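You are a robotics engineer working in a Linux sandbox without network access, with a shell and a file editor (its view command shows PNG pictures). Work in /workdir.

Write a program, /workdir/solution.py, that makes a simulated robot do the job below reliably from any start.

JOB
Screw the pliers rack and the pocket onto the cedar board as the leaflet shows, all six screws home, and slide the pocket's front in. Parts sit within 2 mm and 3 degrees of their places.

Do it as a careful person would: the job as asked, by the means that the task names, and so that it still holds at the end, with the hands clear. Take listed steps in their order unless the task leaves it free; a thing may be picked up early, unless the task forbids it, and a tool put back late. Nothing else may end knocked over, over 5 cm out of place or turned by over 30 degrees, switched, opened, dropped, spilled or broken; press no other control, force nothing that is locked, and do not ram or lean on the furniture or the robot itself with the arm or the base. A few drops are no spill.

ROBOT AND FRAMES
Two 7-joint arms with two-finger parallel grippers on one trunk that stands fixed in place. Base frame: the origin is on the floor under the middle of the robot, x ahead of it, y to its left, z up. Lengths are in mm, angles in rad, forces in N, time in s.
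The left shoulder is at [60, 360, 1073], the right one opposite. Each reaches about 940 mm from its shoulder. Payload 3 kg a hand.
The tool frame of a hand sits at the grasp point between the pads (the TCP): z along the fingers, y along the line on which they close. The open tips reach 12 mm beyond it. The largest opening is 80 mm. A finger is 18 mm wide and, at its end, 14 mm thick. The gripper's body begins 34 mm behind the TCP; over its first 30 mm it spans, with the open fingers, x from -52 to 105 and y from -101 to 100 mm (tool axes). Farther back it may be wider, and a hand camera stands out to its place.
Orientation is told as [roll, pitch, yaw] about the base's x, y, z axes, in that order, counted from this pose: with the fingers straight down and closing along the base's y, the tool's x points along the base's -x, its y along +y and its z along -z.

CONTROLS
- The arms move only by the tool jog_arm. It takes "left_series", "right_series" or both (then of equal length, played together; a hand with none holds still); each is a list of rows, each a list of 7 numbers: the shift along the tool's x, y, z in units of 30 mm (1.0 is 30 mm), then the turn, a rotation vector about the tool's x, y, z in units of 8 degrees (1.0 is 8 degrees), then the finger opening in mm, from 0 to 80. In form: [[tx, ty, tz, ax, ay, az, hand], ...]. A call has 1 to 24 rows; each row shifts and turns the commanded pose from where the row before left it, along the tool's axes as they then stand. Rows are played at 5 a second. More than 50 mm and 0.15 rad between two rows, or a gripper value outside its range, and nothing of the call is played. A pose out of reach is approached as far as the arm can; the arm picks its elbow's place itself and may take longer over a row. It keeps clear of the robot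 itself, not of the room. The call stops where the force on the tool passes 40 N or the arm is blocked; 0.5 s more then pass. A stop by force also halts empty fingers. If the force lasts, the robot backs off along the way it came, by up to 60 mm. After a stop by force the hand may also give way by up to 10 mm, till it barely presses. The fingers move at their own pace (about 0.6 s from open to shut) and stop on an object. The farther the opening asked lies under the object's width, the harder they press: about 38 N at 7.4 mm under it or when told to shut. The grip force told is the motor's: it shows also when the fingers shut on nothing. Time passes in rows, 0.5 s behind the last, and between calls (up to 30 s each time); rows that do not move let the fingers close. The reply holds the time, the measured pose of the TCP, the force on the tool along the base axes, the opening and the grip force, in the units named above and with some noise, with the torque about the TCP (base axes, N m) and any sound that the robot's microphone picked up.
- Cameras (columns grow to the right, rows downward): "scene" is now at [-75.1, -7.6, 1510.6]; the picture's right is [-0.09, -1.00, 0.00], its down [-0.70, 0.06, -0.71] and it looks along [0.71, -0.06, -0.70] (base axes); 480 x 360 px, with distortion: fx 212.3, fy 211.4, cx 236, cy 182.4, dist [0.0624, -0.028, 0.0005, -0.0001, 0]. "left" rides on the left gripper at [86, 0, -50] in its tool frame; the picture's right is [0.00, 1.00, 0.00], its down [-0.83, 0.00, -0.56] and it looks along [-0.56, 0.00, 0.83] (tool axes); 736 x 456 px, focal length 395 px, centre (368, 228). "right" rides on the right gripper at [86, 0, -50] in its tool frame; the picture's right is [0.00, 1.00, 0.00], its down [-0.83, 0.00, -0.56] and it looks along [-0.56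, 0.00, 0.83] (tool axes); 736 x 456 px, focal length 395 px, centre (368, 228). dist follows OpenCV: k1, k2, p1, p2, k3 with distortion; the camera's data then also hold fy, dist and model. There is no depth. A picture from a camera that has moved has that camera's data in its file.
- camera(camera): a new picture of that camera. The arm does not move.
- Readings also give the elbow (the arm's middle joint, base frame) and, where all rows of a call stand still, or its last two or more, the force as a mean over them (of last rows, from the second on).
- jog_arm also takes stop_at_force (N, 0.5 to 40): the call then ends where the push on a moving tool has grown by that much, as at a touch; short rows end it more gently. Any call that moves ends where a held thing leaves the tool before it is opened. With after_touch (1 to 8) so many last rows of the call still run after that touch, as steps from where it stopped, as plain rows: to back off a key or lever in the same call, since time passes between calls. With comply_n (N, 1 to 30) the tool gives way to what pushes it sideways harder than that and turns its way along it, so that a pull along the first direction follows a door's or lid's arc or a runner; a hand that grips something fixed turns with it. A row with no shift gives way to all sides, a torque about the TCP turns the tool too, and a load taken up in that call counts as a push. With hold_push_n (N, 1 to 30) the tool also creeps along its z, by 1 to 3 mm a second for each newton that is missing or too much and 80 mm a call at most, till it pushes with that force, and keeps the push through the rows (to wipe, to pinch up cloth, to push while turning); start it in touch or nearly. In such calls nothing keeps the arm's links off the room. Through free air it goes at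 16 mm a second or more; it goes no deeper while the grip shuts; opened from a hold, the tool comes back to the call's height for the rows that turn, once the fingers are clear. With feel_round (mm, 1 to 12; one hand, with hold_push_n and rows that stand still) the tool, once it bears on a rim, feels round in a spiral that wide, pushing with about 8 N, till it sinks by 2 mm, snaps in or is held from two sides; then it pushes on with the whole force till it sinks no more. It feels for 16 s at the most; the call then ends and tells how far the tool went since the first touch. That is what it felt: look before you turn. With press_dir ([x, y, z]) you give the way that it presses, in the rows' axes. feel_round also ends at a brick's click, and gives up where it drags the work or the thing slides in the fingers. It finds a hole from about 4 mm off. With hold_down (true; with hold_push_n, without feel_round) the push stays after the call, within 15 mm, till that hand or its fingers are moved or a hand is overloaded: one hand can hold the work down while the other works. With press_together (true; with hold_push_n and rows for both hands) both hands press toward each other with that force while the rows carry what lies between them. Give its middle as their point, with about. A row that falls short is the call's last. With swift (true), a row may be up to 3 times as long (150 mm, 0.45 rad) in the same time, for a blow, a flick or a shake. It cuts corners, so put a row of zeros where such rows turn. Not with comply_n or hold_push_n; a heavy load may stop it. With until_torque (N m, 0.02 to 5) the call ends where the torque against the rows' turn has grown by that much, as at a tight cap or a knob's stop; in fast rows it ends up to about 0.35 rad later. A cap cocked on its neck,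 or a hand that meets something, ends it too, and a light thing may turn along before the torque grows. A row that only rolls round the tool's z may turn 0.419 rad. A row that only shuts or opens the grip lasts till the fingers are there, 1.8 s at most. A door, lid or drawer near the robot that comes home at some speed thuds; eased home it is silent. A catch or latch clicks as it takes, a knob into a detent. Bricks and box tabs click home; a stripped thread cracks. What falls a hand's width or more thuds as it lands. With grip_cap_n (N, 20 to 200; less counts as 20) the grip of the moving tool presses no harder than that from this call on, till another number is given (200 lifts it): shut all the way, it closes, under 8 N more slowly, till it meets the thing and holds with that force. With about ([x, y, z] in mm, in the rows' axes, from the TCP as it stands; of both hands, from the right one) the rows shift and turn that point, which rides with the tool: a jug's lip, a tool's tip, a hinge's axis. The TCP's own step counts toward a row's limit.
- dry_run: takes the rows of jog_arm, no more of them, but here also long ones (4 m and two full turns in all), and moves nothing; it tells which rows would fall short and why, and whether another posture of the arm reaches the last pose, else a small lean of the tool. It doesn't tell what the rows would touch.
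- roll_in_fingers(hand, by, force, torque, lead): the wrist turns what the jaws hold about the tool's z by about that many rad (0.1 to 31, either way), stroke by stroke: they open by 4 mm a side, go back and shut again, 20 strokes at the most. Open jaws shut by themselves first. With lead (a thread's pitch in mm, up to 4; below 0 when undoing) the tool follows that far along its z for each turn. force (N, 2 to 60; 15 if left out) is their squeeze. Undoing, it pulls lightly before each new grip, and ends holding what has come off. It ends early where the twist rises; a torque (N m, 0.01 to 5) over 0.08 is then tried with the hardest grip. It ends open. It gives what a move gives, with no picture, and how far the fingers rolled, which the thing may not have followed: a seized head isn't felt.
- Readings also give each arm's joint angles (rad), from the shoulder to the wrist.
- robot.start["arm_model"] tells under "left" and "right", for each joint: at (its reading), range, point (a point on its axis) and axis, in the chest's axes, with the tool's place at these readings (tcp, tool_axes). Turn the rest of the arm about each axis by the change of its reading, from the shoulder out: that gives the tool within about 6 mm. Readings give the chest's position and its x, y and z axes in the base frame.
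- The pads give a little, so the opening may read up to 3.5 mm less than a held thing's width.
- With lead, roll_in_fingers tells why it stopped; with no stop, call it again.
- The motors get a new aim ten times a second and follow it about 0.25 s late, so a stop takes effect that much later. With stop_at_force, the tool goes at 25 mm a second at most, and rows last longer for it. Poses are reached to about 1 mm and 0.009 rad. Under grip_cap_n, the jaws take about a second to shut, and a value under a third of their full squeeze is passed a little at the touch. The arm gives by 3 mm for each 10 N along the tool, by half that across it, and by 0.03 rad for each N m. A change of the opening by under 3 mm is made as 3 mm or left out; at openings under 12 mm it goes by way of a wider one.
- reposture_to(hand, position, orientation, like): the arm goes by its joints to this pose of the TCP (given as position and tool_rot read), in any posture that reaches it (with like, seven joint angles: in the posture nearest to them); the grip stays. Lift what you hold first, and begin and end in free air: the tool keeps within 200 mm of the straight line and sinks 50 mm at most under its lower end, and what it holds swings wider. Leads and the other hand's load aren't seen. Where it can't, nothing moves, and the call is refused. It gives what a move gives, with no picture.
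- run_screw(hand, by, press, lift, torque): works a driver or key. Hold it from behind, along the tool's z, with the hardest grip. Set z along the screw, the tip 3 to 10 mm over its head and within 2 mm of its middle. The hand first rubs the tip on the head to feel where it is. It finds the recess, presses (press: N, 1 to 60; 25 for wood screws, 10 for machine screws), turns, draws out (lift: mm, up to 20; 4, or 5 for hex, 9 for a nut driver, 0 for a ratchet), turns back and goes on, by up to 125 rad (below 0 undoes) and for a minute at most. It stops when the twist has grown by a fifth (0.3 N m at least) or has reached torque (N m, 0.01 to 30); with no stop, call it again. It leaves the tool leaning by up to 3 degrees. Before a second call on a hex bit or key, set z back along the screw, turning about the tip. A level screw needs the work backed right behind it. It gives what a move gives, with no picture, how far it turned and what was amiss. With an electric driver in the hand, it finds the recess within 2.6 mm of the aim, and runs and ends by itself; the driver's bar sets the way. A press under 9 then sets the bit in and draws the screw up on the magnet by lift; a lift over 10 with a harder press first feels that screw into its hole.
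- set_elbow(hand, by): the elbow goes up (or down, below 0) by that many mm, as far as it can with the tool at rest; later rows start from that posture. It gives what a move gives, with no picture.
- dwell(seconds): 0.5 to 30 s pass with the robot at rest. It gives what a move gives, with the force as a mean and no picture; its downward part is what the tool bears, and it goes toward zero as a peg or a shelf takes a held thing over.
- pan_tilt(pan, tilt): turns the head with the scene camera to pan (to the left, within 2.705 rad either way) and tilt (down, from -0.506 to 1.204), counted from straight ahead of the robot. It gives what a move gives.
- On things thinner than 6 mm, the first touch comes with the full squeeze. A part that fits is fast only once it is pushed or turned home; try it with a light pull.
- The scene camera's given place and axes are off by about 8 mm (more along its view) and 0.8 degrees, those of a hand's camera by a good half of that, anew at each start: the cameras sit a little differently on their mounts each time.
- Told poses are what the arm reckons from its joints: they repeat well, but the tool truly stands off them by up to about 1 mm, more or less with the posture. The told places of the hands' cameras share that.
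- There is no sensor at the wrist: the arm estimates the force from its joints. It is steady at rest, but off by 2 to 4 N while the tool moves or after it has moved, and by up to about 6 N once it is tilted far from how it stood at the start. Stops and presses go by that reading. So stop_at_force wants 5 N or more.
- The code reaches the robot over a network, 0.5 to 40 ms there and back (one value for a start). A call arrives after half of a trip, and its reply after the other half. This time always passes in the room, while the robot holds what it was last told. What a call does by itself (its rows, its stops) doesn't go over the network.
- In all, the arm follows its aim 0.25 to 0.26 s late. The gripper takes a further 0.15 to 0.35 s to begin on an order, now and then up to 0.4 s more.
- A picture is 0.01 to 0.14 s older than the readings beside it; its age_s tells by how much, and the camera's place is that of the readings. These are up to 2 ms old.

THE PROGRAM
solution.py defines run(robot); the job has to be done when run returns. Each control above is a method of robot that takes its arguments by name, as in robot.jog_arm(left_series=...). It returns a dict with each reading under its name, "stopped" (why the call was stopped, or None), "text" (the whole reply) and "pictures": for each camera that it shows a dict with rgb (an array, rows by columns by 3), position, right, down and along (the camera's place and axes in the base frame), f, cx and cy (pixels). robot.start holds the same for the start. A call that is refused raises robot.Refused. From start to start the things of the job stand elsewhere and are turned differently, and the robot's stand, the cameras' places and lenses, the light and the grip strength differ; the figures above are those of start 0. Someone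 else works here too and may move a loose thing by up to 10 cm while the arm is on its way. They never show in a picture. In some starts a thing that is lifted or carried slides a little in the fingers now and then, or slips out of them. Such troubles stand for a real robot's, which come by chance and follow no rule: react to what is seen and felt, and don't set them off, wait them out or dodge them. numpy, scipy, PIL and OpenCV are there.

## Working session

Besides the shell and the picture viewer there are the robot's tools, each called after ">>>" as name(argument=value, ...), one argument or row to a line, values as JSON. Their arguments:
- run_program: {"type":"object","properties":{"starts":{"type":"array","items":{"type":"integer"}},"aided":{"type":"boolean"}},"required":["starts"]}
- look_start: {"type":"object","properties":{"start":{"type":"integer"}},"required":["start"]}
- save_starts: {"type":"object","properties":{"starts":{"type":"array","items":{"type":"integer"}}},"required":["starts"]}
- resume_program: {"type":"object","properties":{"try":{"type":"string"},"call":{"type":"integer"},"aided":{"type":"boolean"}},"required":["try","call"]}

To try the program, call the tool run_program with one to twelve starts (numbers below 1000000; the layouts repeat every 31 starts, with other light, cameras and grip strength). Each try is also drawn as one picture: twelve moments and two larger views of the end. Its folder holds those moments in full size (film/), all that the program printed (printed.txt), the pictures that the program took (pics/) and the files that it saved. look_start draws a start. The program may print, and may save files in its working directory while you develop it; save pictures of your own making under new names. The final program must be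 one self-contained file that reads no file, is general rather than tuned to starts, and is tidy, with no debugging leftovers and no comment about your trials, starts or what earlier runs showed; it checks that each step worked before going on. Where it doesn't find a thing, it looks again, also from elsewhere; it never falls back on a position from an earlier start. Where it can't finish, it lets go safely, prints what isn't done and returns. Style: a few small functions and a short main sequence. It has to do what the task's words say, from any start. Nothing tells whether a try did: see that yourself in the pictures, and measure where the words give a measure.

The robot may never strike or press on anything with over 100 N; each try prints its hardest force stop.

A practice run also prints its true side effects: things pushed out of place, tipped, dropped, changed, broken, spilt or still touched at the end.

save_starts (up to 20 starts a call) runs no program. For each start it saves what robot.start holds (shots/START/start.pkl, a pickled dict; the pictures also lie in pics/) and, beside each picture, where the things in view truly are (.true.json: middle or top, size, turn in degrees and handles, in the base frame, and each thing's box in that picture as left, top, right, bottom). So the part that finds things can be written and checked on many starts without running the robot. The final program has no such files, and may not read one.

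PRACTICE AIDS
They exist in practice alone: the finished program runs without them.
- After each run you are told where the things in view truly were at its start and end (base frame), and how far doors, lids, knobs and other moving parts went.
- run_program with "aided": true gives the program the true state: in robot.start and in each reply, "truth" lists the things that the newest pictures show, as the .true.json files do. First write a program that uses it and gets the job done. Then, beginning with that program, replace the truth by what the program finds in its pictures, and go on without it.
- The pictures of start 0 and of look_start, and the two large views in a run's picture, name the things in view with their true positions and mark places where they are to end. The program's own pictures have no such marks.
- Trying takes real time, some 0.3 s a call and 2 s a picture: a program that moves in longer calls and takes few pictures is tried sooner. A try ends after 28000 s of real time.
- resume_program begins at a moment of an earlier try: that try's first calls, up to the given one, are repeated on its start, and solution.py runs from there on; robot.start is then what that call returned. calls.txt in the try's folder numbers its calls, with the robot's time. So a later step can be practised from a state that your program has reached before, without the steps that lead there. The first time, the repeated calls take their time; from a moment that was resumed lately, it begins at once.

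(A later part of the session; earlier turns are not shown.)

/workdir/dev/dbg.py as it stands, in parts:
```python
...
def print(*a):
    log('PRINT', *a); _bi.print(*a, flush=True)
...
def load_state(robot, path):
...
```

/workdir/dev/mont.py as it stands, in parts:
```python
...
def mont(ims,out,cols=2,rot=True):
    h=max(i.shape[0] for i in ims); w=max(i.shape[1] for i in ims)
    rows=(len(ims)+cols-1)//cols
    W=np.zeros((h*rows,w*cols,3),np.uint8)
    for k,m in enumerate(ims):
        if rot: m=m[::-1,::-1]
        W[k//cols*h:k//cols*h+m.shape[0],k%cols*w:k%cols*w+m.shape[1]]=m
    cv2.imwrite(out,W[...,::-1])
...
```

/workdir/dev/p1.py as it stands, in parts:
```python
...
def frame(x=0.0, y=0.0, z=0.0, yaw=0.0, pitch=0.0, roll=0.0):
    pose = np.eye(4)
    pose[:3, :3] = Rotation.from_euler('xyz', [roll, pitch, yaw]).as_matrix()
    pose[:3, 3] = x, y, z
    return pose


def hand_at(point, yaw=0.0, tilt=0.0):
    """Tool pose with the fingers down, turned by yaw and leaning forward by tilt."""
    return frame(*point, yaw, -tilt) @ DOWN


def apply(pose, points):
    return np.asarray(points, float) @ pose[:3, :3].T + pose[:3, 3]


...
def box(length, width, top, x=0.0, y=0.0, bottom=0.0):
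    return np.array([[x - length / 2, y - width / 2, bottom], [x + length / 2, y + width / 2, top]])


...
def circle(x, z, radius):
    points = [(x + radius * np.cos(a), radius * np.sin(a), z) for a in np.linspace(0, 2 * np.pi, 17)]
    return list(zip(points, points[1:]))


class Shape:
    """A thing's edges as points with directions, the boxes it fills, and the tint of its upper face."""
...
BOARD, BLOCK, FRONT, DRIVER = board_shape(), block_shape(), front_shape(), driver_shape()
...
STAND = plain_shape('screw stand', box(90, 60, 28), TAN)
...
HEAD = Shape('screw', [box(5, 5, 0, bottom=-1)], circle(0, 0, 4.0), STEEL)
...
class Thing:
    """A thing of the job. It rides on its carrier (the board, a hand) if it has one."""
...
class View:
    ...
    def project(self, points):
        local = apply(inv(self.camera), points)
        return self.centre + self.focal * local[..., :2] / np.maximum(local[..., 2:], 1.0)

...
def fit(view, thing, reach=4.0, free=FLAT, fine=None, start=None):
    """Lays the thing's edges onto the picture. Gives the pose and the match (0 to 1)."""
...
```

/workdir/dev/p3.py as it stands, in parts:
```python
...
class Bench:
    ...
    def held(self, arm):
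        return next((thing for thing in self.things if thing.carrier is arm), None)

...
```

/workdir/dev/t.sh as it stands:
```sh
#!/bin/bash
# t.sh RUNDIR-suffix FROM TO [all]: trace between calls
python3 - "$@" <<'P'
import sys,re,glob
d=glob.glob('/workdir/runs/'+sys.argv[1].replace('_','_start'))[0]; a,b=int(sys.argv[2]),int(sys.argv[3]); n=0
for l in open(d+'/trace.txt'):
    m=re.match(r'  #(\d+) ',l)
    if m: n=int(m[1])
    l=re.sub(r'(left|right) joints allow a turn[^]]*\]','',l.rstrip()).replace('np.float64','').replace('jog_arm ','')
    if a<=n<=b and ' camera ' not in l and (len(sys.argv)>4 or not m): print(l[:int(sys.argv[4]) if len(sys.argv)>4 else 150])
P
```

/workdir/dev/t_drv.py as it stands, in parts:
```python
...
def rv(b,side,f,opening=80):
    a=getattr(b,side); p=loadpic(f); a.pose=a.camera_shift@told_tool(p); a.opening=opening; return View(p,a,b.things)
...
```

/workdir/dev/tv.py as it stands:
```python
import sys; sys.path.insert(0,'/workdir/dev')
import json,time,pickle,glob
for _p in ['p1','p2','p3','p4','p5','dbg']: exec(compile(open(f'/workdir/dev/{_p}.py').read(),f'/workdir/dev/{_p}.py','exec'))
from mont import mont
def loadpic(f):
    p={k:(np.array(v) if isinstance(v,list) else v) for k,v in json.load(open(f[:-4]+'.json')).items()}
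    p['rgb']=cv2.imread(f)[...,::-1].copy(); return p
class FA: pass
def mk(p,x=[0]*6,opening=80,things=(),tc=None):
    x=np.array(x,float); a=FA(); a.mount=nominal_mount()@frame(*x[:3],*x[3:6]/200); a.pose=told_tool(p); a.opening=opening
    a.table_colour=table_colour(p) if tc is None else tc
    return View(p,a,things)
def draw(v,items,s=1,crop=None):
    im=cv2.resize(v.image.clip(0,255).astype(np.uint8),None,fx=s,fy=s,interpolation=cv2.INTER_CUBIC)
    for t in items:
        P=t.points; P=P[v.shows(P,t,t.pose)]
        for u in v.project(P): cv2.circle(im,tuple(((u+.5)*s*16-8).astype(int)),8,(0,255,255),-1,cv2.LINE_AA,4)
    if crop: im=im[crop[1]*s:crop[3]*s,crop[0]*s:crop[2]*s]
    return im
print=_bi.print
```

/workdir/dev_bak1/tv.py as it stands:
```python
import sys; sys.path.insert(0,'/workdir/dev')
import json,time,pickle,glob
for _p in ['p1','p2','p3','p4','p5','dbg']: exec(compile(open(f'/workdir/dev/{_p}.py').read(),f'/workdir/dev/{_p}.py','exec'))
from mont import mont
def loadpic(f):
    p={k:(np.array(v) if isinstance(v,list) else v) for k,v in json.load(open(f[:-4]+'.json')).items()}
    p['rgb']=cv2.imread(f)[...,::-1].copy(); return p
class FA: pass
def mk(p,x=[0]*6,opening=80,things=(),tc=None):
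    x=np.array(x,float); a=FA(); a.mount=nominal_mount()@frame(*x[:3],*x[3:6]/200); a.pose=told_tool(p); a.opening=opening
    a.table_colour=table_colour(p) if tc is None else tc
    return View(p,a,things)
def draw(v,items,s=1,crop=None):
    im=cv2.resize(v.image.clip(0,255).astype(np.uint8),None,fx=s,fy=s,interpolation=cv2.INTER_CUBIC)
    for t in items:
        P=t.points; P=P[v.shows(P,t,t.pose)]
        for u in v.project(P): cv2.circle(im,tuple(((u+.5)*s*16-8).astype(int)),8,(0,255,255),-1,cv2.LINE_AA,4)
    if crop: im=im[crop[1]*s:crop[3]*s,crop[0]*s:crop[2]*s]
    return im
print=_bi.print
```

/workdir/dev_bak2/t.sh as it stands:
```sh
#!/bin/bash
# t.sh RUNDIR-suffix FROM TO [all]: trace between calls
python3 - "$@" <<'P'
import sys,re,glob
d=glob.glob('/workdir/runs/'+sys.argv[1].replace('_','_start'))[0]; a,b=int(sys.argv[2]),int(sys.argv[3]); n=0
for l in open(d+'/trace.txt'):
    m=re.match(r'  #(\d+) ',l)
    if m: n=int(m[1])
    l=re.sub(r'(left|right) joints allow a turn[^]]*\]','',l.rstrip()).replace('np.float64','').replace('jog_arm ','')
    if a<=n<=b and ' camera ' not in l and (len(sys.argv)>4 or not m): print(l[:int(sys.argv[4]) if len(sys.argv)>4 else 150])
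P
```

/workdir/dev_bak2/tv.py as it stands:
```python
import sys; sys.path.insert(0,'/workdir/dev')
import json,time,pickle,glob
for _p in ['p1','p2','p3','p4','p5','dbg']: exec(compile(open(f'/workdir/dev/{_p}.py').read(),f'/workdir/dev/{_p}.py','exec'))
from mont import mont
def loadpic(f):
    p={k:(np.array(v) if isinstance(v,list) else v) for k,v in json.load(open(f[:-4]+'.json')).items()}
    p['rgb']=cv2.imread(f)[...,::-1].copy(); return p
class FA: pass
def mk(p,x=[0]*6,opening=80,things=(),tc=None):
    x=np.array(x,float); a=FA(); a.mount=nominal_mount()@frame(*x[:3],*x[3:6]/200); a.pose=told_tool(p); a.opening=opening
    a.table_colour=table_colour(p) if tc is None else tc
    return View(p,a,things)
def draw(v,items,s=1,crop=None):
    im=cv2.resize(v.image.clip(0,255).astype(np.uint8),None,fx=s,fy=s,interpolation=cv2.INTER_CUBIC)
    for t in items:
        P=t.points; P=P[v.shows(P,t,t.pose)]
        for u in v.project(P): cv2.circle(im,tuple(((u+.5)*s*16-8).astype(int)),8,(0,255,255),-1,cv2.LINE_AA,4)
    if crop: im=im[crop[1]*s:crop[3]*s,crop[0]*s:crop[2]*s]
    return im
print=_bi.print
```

>>> resume_program(
  try="025_start0",
  call=311,
)

```text
start 0: the program crashed; ended at 468 s after 19 calls; force stops 1, the hardest at 46 N; side effects: hb tools power is still touched; picture: runs/027_start0/film.png
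truly, at the start (base frame, mm): cedar board middle [776.0, -88.0, 749.0], turned -78.0 degrees; walnut spacer middle [646.0, 144.0, 750.0], turned -168.0 degrees; walnut spacer middle [652.0, 246.0, 750.0], turned -154.0 degrees; pliers bar middle [597.0, -123.0, 747.0], turned -110.0 degrees; grooved cherry block middle [914.0, 144.0, 750.0], turned 165.0 degrees; grooved cherry block middle [764.0, 198.0, 750.0], turned 14.0 degrees; pocket front middle [833.0, 323.0, 750.0], turned -112.0 degrees; wood screw middle [745.0, -325.0, 761.0], turned -78.0 degrees; wood screw middle [751.0, -355.0, 761.0], turned -78.0 degrees; wood screw middle [757.0, -384.0, 761.0], turned -78.0 degrees; wood screw middle [774.0, -319.0, 761.0], turned -78.0 degrees; wood screw middle [780.0, -348.0, 761.0], turned -78.0 degrees; wood screw middle [786.0, -378.0, 761.0], turned -78.0 degrees; screw stand middle [765.0, -352.0, 754.0], turned -78.0 degrees; electric cross screwdriver middle [900.0, -391.0, 899.0], turned -95.0 degrees
truly, at the end (base frame, mm): cedar board middle [651.0, 11.0, 749.0], turned -78.0 degrees; walnut spacer middle [650.0, 16.0, 766.0], turned -168.0 degrees; walnut spacer middle [621.0, 153.0, 766.0], turned -169.0 degrees; pliers bar middle [616.0, 80.0, 783.0], turned -78.0 degrees; grooved cherry block middle [914.0, 144.0, 750.0], turned 165.0 degrees; grooved cherry block middle [764.0, 198.0, 750.0], turned 14.0 degrees; pocket front middle [833.0, 323.0, 750.0], turned -112.0 degrees; wood screw middle [640.0, 157.0, 760.0], turned -143.0 degrees; wood screw middle [601.0, 149.0, 774.0], turned -109.0 degrees; wood screw middle [670.0, 20.0, 760.0], turned 63.0 degrees; wood screw middle [776.0, -340.0, 761.0], turned -75.0 degrees; wood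 screw middle [757.0, -383.0, 790.0], turned 21.0 degrees; electric cross screwdriver middle [756.0, -381.0, 956.0], turned -91.0 degrees; way bar (green end pushed in: it drives in; red: o middle [751.0, -382.0, 906.0], slid to 5.0 (shut -5.0, open 5.0); electric cross screwdriver shaft middle [756.0, -382.0, 852.0], turned to -10599.4 degrees (shut 0.0, open 360.0); cross screwdriver middle [894.0, -474.0, 841.0], turned -95.0 degrees
truly, parts that move: electric cross screwdriver shaft turns from 0 (shut) to 360 (open) degrees: 0 at the start, -10599.4 to 0 on the way, -10599.4 at the end; way bar (green end pushed in: it drives in; red: o slides from -5 (shut) to 5 (open) mm: 5 at the start, 5 to 5 on the way, 5 at the end
Traceback (most recent call last):
  File "solution.py", line 1402, in run
    aim_tip(bench, apply(Y, (*off, 3)))
    ~~~~~~~^^^^^^^^^^^^^^^^^^^^^^^^^^^^
  File "solution.py", line 1027, in aim_tip
    bench.right.travel(raised(pose, 6), TIP_CARRY + DRIVER_GRIP)
    ~~~~~~~~~~~~~~~~~~^^^^^^^^^^^^^^^^^^^^^^^^^^^^^^^^^^^^^^^^^^
  File "solution.py", line 536, in travel
    self.move(goal)
    ~~~~~~~~~^^^^^^
  File "solution.py", line 529, in move
    require(not self.probe(*goals, **options), f'the {self.side} hand has met something')
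    ~~~~~~~^^^^^^^^^^^^^^^^^^^^^^^^^^^^^^^^^^^^^^^^^^^^^^^^^^^^^^^^^^^^^^^^^^^^^^^^^^^^^^
  File "solution.py", line 28, in require
    raise Setback(complaint)
<run_path>.Setback: the right hand has met something
```

```bash
cd /workdir; dev/t.sh 027_0 0 999 | grep "EXP\|head\|driver\|stand" | cut -c1-220; grep EXP runs/027_start0/trace.txt
```

```text
driver [0.0, 0.0, -0.0, -0.0, -0.01, 0.01] tip in tool [69.99, -0.07, 183.55]
confirm screw stand [764.4, -350.7, 740.0, -78.28] [0.12 0.   0.99 0.73]
  head 0 15 [-0.7, -1.0] 1.0 0.62
  head 30 -15 [-0.6, -1.0] 0.94 0.4
  head 30 15 [-0.9, -1.2] 1.0 0.4
EXP (0, 0) 0.6  [ 0.3 -0.1  0.4]0 [-0.2  0.1  0.1]2 [-0.6  0.2 -0.2]5 [-3.  -0.1 -2.4]3 [-3.1 -0.  -2.5]6 [-2.7  0.1 -2.5]7
driver [0.2, -0.5, -0.4, -0.0, -0.07, -0.19] tip in tool [69.9, -0.57, 183.96]
confirm screw stand [763.0, -343.9, 740.0, -75.46] [6.96 0.05 0.99 0.75]
  head 0 15 [-0.9, -1.1] 1.0 0.6
  head 30 -15 [-0.9, -1.0] 0.94 0.44
  head 30 15 [4.1, 4.8] 0.5 0.0
EXP (0, 0) 0.6  [ 0.3 -0.1  0.4]0 [-0.2  0.1  0.1]2 [-0.6  0.2 -0.2]5 [-3.  -0.1 -2.4]3 [-3.1 -0.  -2.5]6 [-2.7  0.1 -2.5]7
```

```bash
cd /workdir; cat > dev/t_tip.py <<'P'
from t_drv import *
import re
def looks(run):
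    """(picture file, call no, following trace lines) of right camera calls"""
    R=f'/workdir/runs/{run}/'; L=open(R+'trace.txt').read().split('\n')
    fs=sorted(f for f in glob.glob(R+'pics/*_right.png') if '/000_' not in f); cs=[i for i,l in enumerate(L) if "camera {'camera': 'right'}" in l]
    assert len(fs)==len(cs),(len(fs),len(cs))
    return [(f,int(re.search(r'#(\d+)',L[i])[1]),L[i+1:i+4]) for f,i in zip(fs,cs)]
if __name__=='__main__':
  ims=[]
  for run,st,sel in [('025_start0',311,slice(0,15,2)),('025_start5',455,slice(0,24,3))]:
    b=load_state(None,f'/workdir/runs/{run}/state_{st}.pkl')
    for f,n,ls in [x for x in looks(run) if 'tip in tool' in x[2][0]][sel]:
        tip=np.array(eval(ls[0].split('tip in tool')[1])); v=rv(b,'right',f,42); u=v.project(apply(v.tool,tip)); s=8
        im=cv2.resize(cv2.imread(f)[...,::-1],None,fx=s,fy=s,interpolation=cv2.INTER_CUBIC); c=((u+.5)*s).astype(int)
        im=np.ascontiguousarray((im.astype(float)*1.5).clip(0,255).astype(np.uint8)); cv2.drawMarker(im,tuple(c),(255,0,0),cv2.MARKER_CROSS,10,1)
        x0,y0=c[0]-100,max(0,c[1]-100); ims.append(im[y0:y0+400,x0:x0+200]); print(n,tip,u.round(1),end='; ')
  mont(ims,'/workdir/pics/m.png',cols=8)
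P
cd dev; python3 t_tip.py
```

```text
122 [ 57.25  -0.4  187.74] [372.6  26. ]; 135 [ 58.9   -0.38 187.24] [372.7  22.6]; 180 [ 6.1120e+01 -5.0000e-02  1.8666e+02] [373.4  17.9]; 190 [ 62.36  -0.3  186.21] [372.9  15.3]; 266 [ 6.3970e+01 -1.6000e-01  1.8557e+02] [373.2  11.9]; 280 [6.711e+01 1.000e-02 1.844e+02] [373.6   5.1]; 313 [ 6.9970e+01 -8.0000e-02  1.8355e+02] [373.4  -1.3]; 339 [ 70.54  -0.48 183.24] [372.7  -2.6]; 128 [ 58.12   0.19 187.43] [368.7  27.4]; 167 [ 60.57   0.7  186.5 ] [369.6  22.5]; 198 [6.0310e+01 1.7000e-01 1.8677e+02] [368.6  23. ]; 255 [ 62.44   0.36 186.02] [369.   18.7]; 299 [ 63.04   0.25 185.85] [368.7  17.5]; 348 [ 64.57   0.59 185.36] [369.4  14.3]; 412 [6.4360e+01 1.6000e-01 1.8552e+02] [368.6  14.7]; 469 [ 65.92   0.37 185.13] [368.9  11.4]; 
```

View /workdir/pics/m.png

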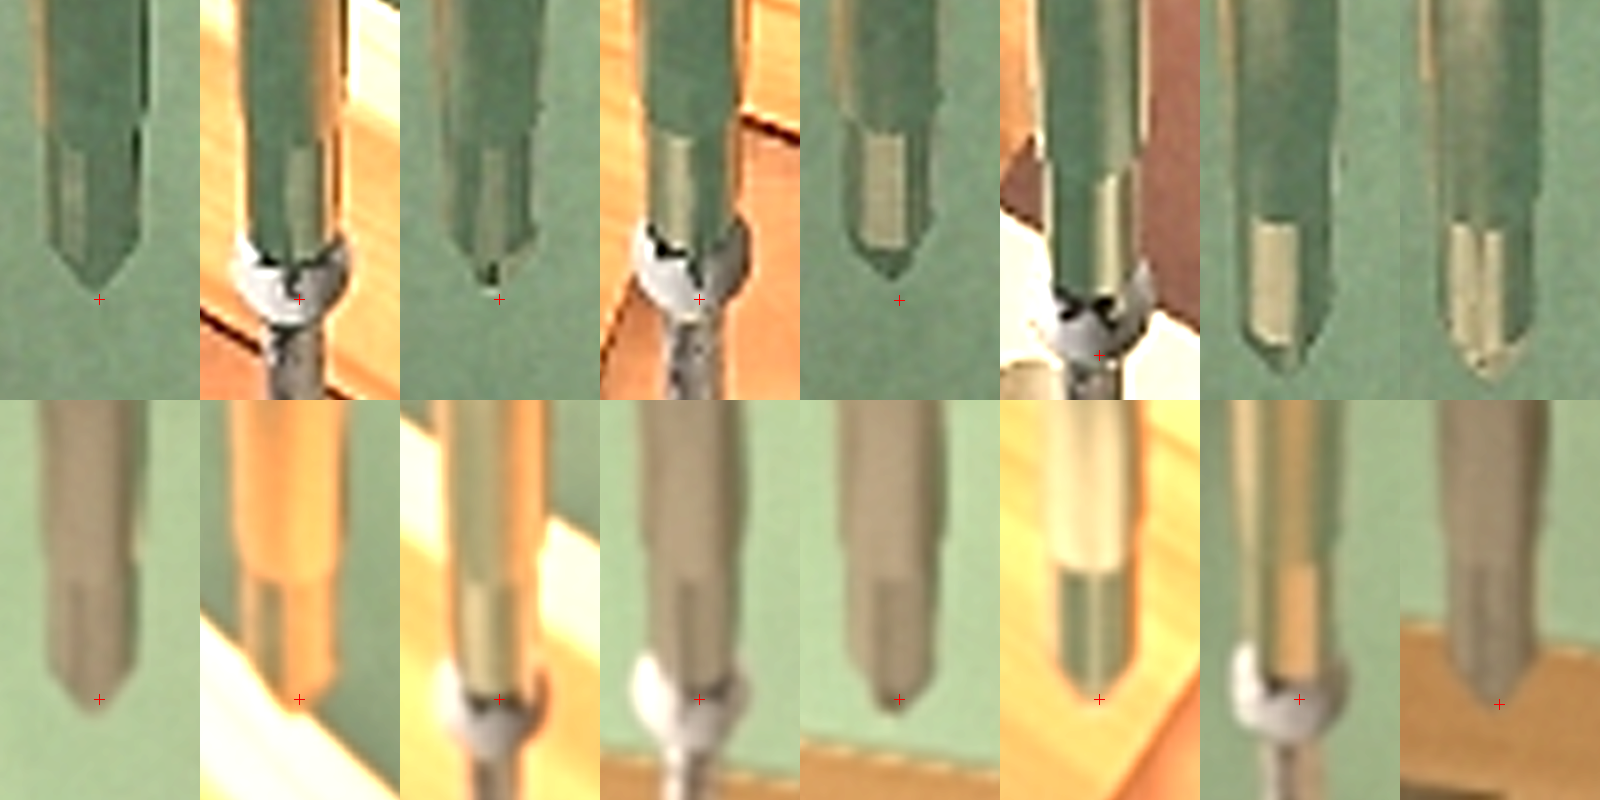

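```bash
cd /workdir; cat > dev/t_head.py <<'P'
from t_tip import *
ims=[]
for run,st,k in [('025_start0',311,0),('025_start5',455,0),('025_start13',428,0),('026_start5',554,0),('026_start5',554,6),('026_start5',554,9)]:
    b=load_state(None,f'/workdir/runs/{run}/state_{st}.pkl')
    f,n,ls=[x for x in looks(run) if 'tip in tool' in x[2][0] and 'stand' in x[2][1]][k]
    p=eval(ls[1][ls[1].index('['):ls[1].index(']')+1]); S=frame(*p[:3],np.radians(p[3])); v=rv(b,'right',f,42); s=7
    im=np.ascontiguousarray(cv2.resize(cv2.imread(f)[...,::-1],None,fx=s,fy=s,interpolation=cv2.INTER_CUBIC))
    for t in [Thing(STAND,S)]+[Thing(HEAD,S@frame(x,y,37)) for x in (-30,0,30) for y in (-15,15)]:
        for u in v.project(t.points)[::2]: cv2.circle(im,tuple(((u+.5)*s).astype(int)),1,(0,255,255),-1)
    c=(v.project(apply(S,(0,0,34)))*s).astype(int); ims.append(im[max(0,c[1]-250):c[1]+250,c[0]-450:c[0]+450])
mont(ims,'/workdir/pics/m.png',cols=2)
P
cd dev; python3 t_head.py
```

```text
(no output)
```

View /workdir/pics/m.png

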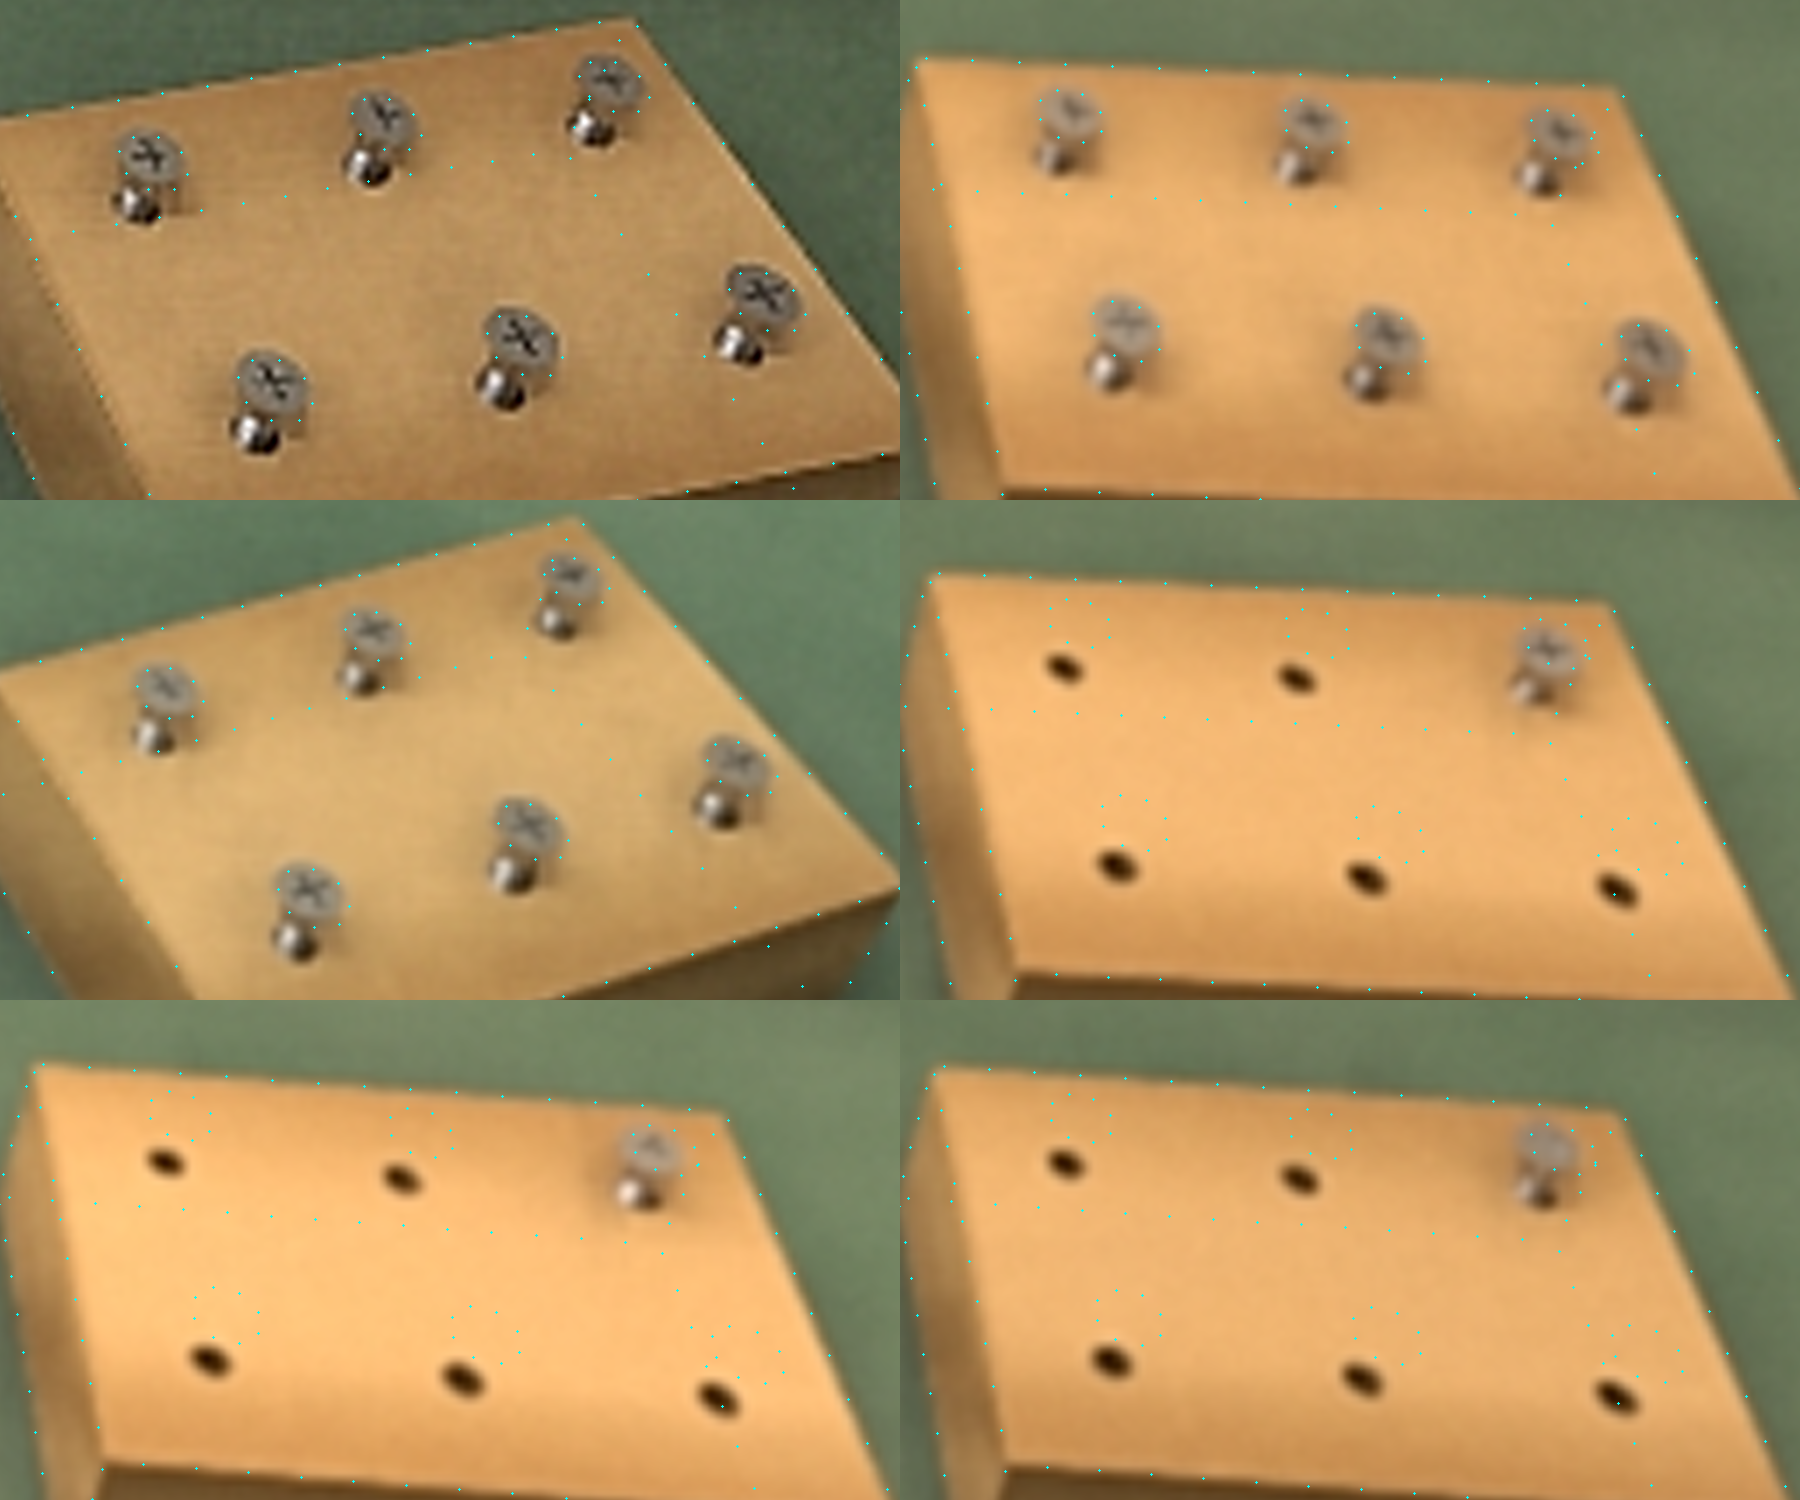

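```bash
cd /workdir; cat > dev/t_piv.py <<'P'
from t_tip import *
real={'025_start0':{122:27.2,180:19.2,266:14.4,313:2.3,339:2.0},'025_start5':{128:25.2,167:20.5,299:15.5,348:13.3,469:10.7}}
for run,st in [('025_start0',311),('025_start5',455)]:
    b=load_state(None,f'/workdir/runs/{run}/state_{st}.pkl'); d=b.held(b.right); loc=d.local.copy()
    Ls=[x for x in looks(run) if 'tip in tool' in x[2][0] and x[1] in real[run]]
    for name,free,piv in [('now',('y','z','pitch','roll'),196),('p210',('y','z','pitch','roll'),210),('x',('x','y','z','pitch','roll'),196),('noz',('y','pitch','roll'),196)]:
        DRIVER.pivot=np.array([0,0,piv]); out=[]; cur=None
        for f,n,ls in Ls:
            v=rv(b,'right',f,42)
            if cur is None:
                tip=np.array(eval(ls[0].split('tip in tool')[1])); cur=inv(hand_at((0,0,196),0,np.arctan2(tip[0],tip[2])))
            p,m=fit(v,d,7,('z','pitch') if name!='noz' else ('pitch',),free,v.tool@cur); p,m=fit(v,d,0,free,None,p);p,m=fit(v,d,0,free,None,p); cur=inv(v.tool)@p
            g=apply(inv(cur),(0,0,0)); out.append(f'{v.project(p[:3,3])[1]-real[run][n]:5.1f} ({g[0]:.1f},{g[2]:.1f}) {m:.2f}')
        print(run,name,' | '.join(out))
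P
cd dev; python3 t_piv.py
```

```text
025_start0 now   3.6 (-0.0,194.8) 1.00 |   3.7 (0.0,194.9) 0.99 |   2.6 (0.0,194.8) 1.00 |   1.0 (0.1,194.8) 0.98 |   0.5 (0.1,194.8) 0.98
025_start0 p210   3.4 (-0.1,194.8) 1.00 |   4.4 (0.1,195.0) 0.99 |   3.8 (0.3,194.9) 1.00 |   4.0 (0.7,195.0) 1.00 |   3.6 (0.8,195.1) 1.00
025_start0 x   2.5 (-0.3,194.8) 1.00 |   2.7 (-0.2,194.9) 0.99 |   2.6 (0.0,194.8) 1.00 |   3.1 (0.6,194.9) 1.00 |   2.0 (0.5,194.8) 1.00
025_start0 noz   5.5 (0.0,196.0) 0.88 |   5.4 (-0.0,196.0) 0.92 |   4.6 (-0.0,196.0) 0.88 |   3.4 (-0.0,196.0) 0.86 |   2.8 (-0.0,196.0) 0.91
025_start5 now   4.4 (0.0,197.9) 0.97 |   4.0 (0.0,197.8) 0.99 |   4.0 (-0.0,197.9) 0.98 |   3.0 (-0.0,197.9) 0.98 |   2.6 (-0.0,198.1) 0.88
025_start5 p210   4.0 (-0.1,197.9) 0.97 |   4.2 (0.0,197.8) 0.99 |   4.8 (0.2,198.0) 0.98 |   4.1 (0.3,198.0) 0.98 |   4.1 (0.3,198.2) 0.98
025_start5 x   4.7 (0.1,197.9) 0.97 |   3.5 (-0.1,197.8) 0.99 |   4.2 (0.0,197.9) 0.98 |   3.9 (0.2,197.9) 0.98 |   4.8 (0.5,198.3) 0.98
025_start5 noz   0.8 (-0.0,196.0) 0.89 |   0.7 (-0.0,196.0) 0.81 |   0.7 (-0.0,196.0) 0.88 |  -0.3 (-0.0,196.0) 0.83 |  -0.7 (-0.0,196.0) 0.75
```

```bash
cd /workdir; cat > dev/t_piv2.py <<'P'
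from t_tip import *
def shape(dx=0,dz=0,hw=20.65):
    lines = [((-16.5, y, 120), (-16.5, y, 214)) for y in (-hw, hw)] + [((-20.3+dx, -14, 114.45+dz), (-20.3+dx, 14, 114.45+dz))]
    lines += [((-31+dx, y, 106), (-20, y, 106)) for y in (-4, 4)] + [((-31+dx, -2.5, 98.15+dz), (-31+dx, 2.5, 98.15+dz))] * 7
    d = Shape('driver', [box(38, 38, 220, bottom=115), box(14, 8, 106, x=-22.5, bottom=99.5)], lines, spacing=2.0); d.pivot=np.array([0,0,210]); return d
ims=[]
for run,st,sel in [('025_start0',311,[0,2,12]),('025_start5',455,[0,2,20]),('025_start13',428,[0,2,12]),('023_start26',None,[0,2,8]),('025_start22',158,[0,1,2])]:
    if st is None: st=sorted(int(f.split('_')[-1][:-4]) for f in glob.glob(f'/workdir/runs/{run}/state_*'))[1]
    b=load_state(None,f'/workdir/runs/{run}/state_{st}.pkl'); d=b.held(b.right); d.shape=shape(*eval(sys.argv[1]))
    Ls=[x for x in looks(run) if 'tip in tool' in x[2][0]]; out=[]
    for f,n,ls in [Ls[i] for i in sel]:
        v=rv(b,'right',f,42); tip=np.array(eval(ls[0].split('tip in tool')[1])); cur=inv(hand_at((0,0,196),0,np.arctan2(tip[0],tip[2])))
        free=('y','z','pitch','roll'); p=fit(v,d,4,('y','roll'),None,v.tool@cur)[0]; p,m=fit(v,d,7,('z','pitch'),free,p); cur=inv(v.tool)@p
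        g=apply(inv(cur),(0,0,0)); out.append(f'{(cur[:3,3]-tip).round(1)} z{g[2]:.1f} {m:.2f}')
        u=v.project(p[:3,3]); s=8
        if u[1]<-5: continue
        im=cv2.resize(cv2.imread(f)[...,::-1],None,fx=s,fy=s,interpolation=cv2.INTER_CUBIC); c=((u+.5)*s).astype(int)
        im=np.ascontiguousarray((im.astype(float)*1.3).clip(0,255).astype(np.uint8)); cv2.drawMarker(im,tuple(c),(255,0,0),cv2.MARKER_CROSS,10,1)
        for q in v.project(Thing(HEAD,p@frame(z=2.8)).points): cv2.circle(im,tuple(((q+.5)*s).astype(int)),1,(0,0,255),-1)
        x0,y0=c[0]-80,max(0,c[1]-80); ims.append(im[y0:y0+200,x0:x0+160])
    print(run,' | '.join(out))
mont([cv2.resize(i,None,fx=1.5,fy=1.5) for i in ims],'/workdir/pics/m.png',cols=6)
P
cd dev; python3 t_piv2.py 0.7,0
```

```text
025_start0 [-1.7  0.5  0. ] z195.8 1.00 | [-1.5  0.5 -0.2] z195.6 1.00 | [-0.9  0.8 -0.7] z195.5 0.94
025_start5 [-0.6  0.5  2.9] z198.8 0.98 | [-0.6  0.6  3. ] z198.9 0.98 | [-0.3  0.6  2.6] z198.7 0.87
025_start13 [ 0.6 -0.3  0.6] z197.3 0.90 | [ 0.8 -0.3  0.5] z197.4 0.89 | [ 0.7 -0.3  0.6] z198.0 0.85Traceback (most recent call last):
  File "/workdir/dev/t_piv2.py", line 9, in <module>
    b=load_state(None,f'/workdir/runs/{run}/state_{st}.pkl'); d=b.held(b.right); d.shape=shape(*eval(sys.argv[1]))
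  File "/workdir/dev/dbg.py", line 39, in load_state
    bench.table = Table(); vars(bench.table).update(d['table']); vars(bench).update(d['extra'])
                           ~~~~~~~~~~~~~~~~~~~~~~~~^^^^^^^^^^^^
ValueError: dictionary update sequence element #0 has length 3; 2 is required
```

View /workdir/pics/m.png

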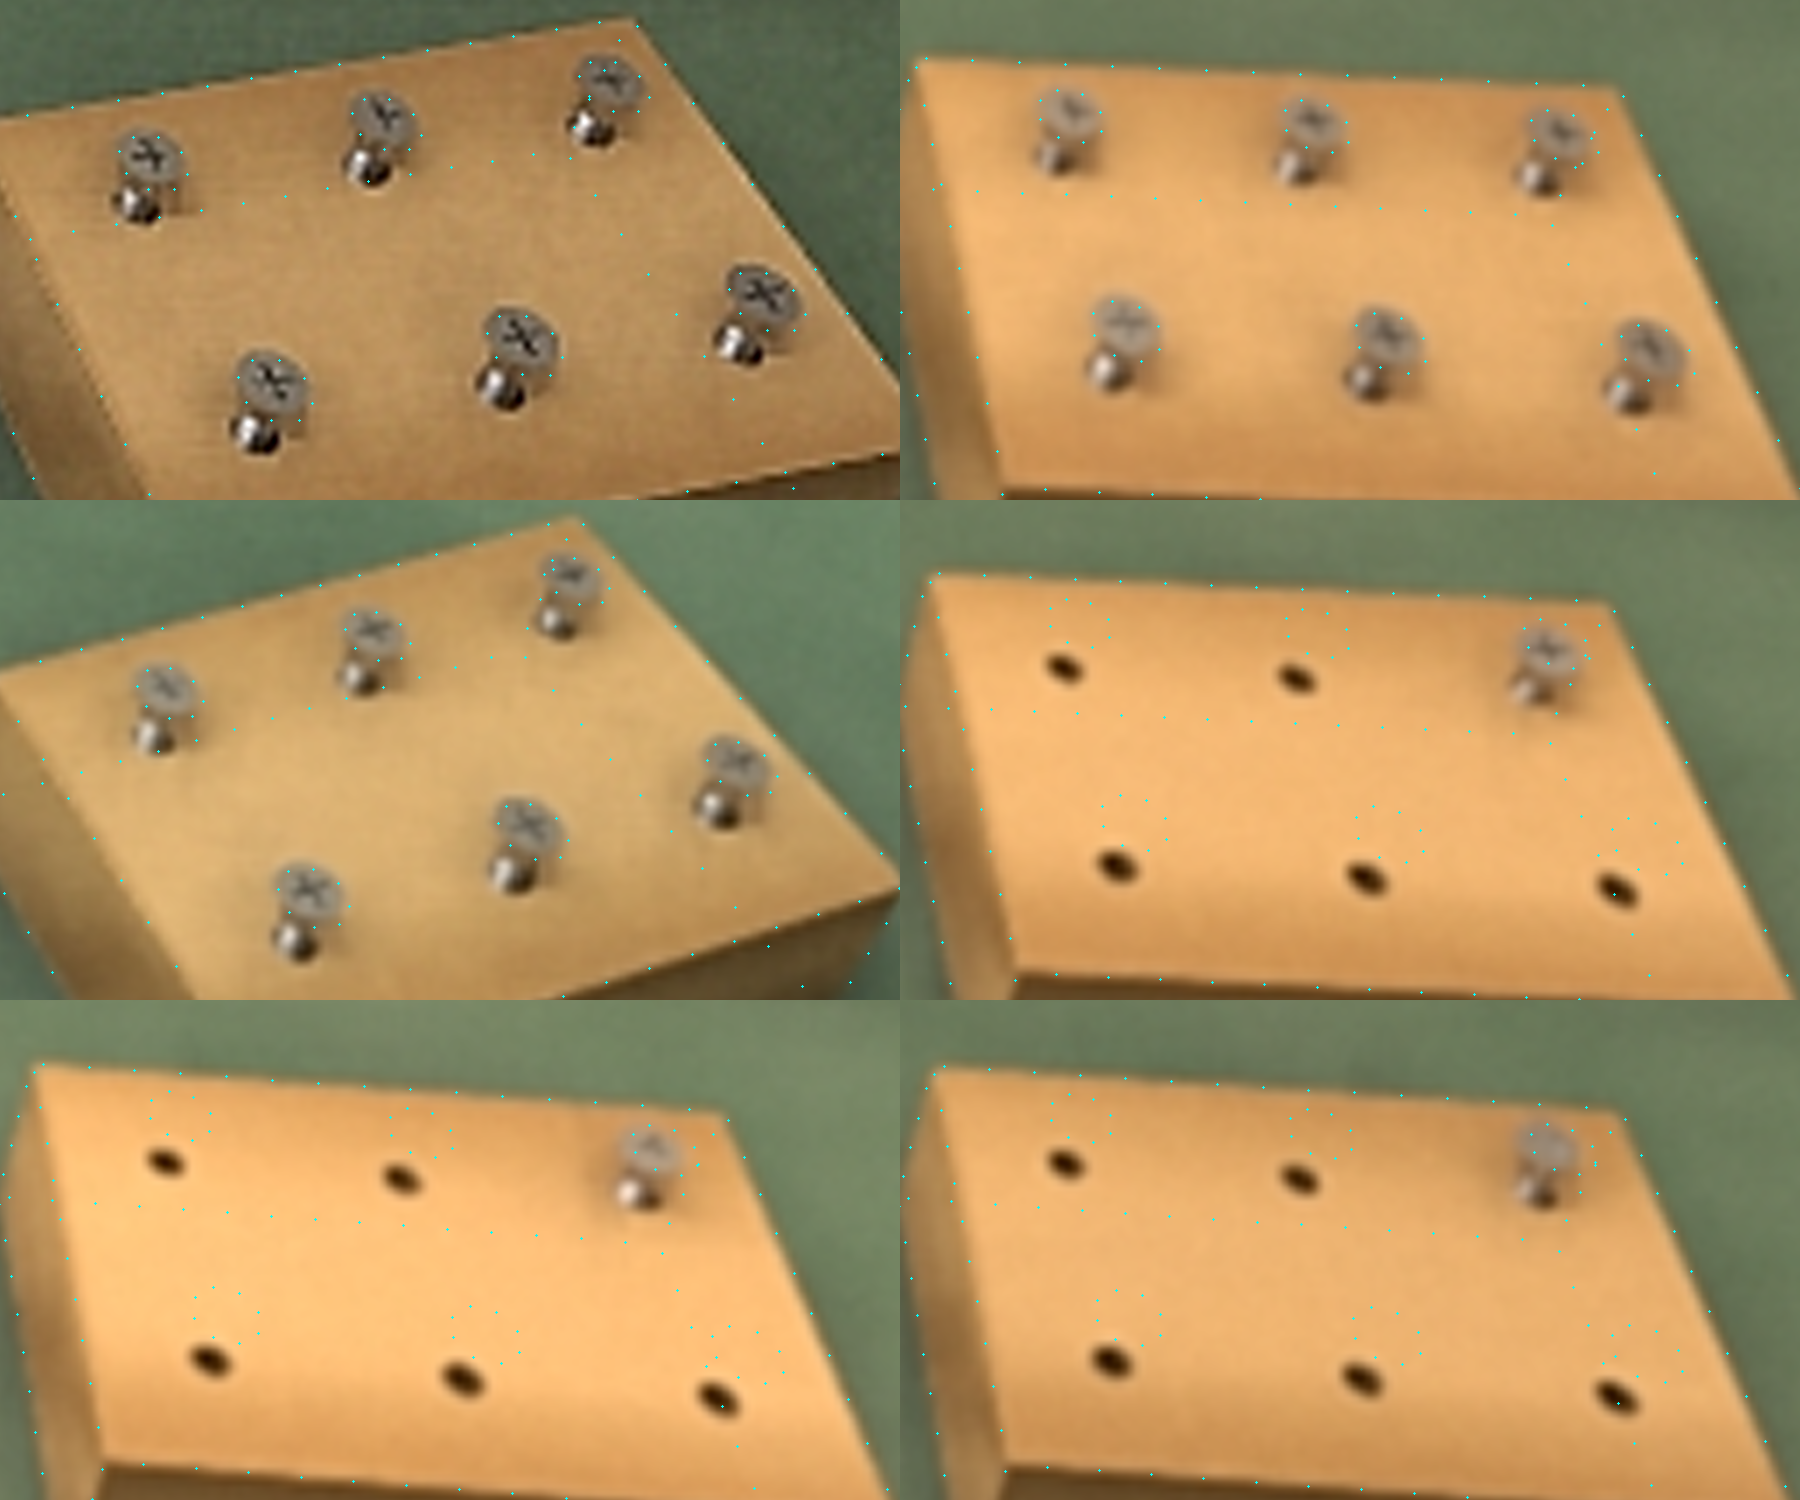

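```bash
cd /workdir/dev; sed -i "s/('023_start26',None,\[0,2,8\]),//" t_piv2.py; python3 t_piv2.py 1.2,0.7 && python3 -c "
import cv2; m=cv2.imread('/workdir/pics/m.png'); print(m.shape)"
```

```text
025_start0 [-1.3  0.5  1.3] z197.2 1.00 | [-1.2  0.5  1.1] z197.0 1.00 | [-0.2  0.9  0.4] z196.7 0.95
025_start5 [-0.1  0.5  4.2] z200.2 0.96 | [-0.2  0.6  4.3] z200.3 0.98 | [0.3 0.6 3.7] z200.1 0.86
025_start13 [ 1.4 -0.3  1.7] z198.5 0.94 | [ 1.4 -0.3  1.7] z198.7 0.92 | [ 1.4 -0.4  1.7] z199.2 0.88
025_start22 [-1.1  2.4  4. ] z198.0 0.89 | [-0.6  2.3  3.5] z197.9 1.00 | [-0.6  2.3  3.5] z198.0 0.98
(600, 1440, 3)
```

```bash
cd /workdir/dev; python3 t_piv2.py 1.0,-1.2
```

```text
025_start0 [-1.9  0.5 -0.7] z195.0 1.00 | [-1.9  0.5 -0.9] z194.9 1.00 | [-1.1  0.8 -1.6] z194.6 0.95
025_start5 [-0.7  0.5  2. ] z198.0 0.96 | [-0.8  0.5  2.1] z198.1 0.98 | [-0.4  0.5  1.7] z197.9 0.90
025_start13 [ 0.5 -0.2 -0.2] z196.4 0.93 | [ 0.6 -0.3 -0.3] z196.6 0.89 | [ 0.6 -0.3 -0.3] z197.1 0.88
025_start22 [-2.3  2.4  2.2] z195.9 0.88 | [-1.8  2.3  1.9] z195.9 1.00 | [-1.8  2.3  1.9] z196.0 1.00
```

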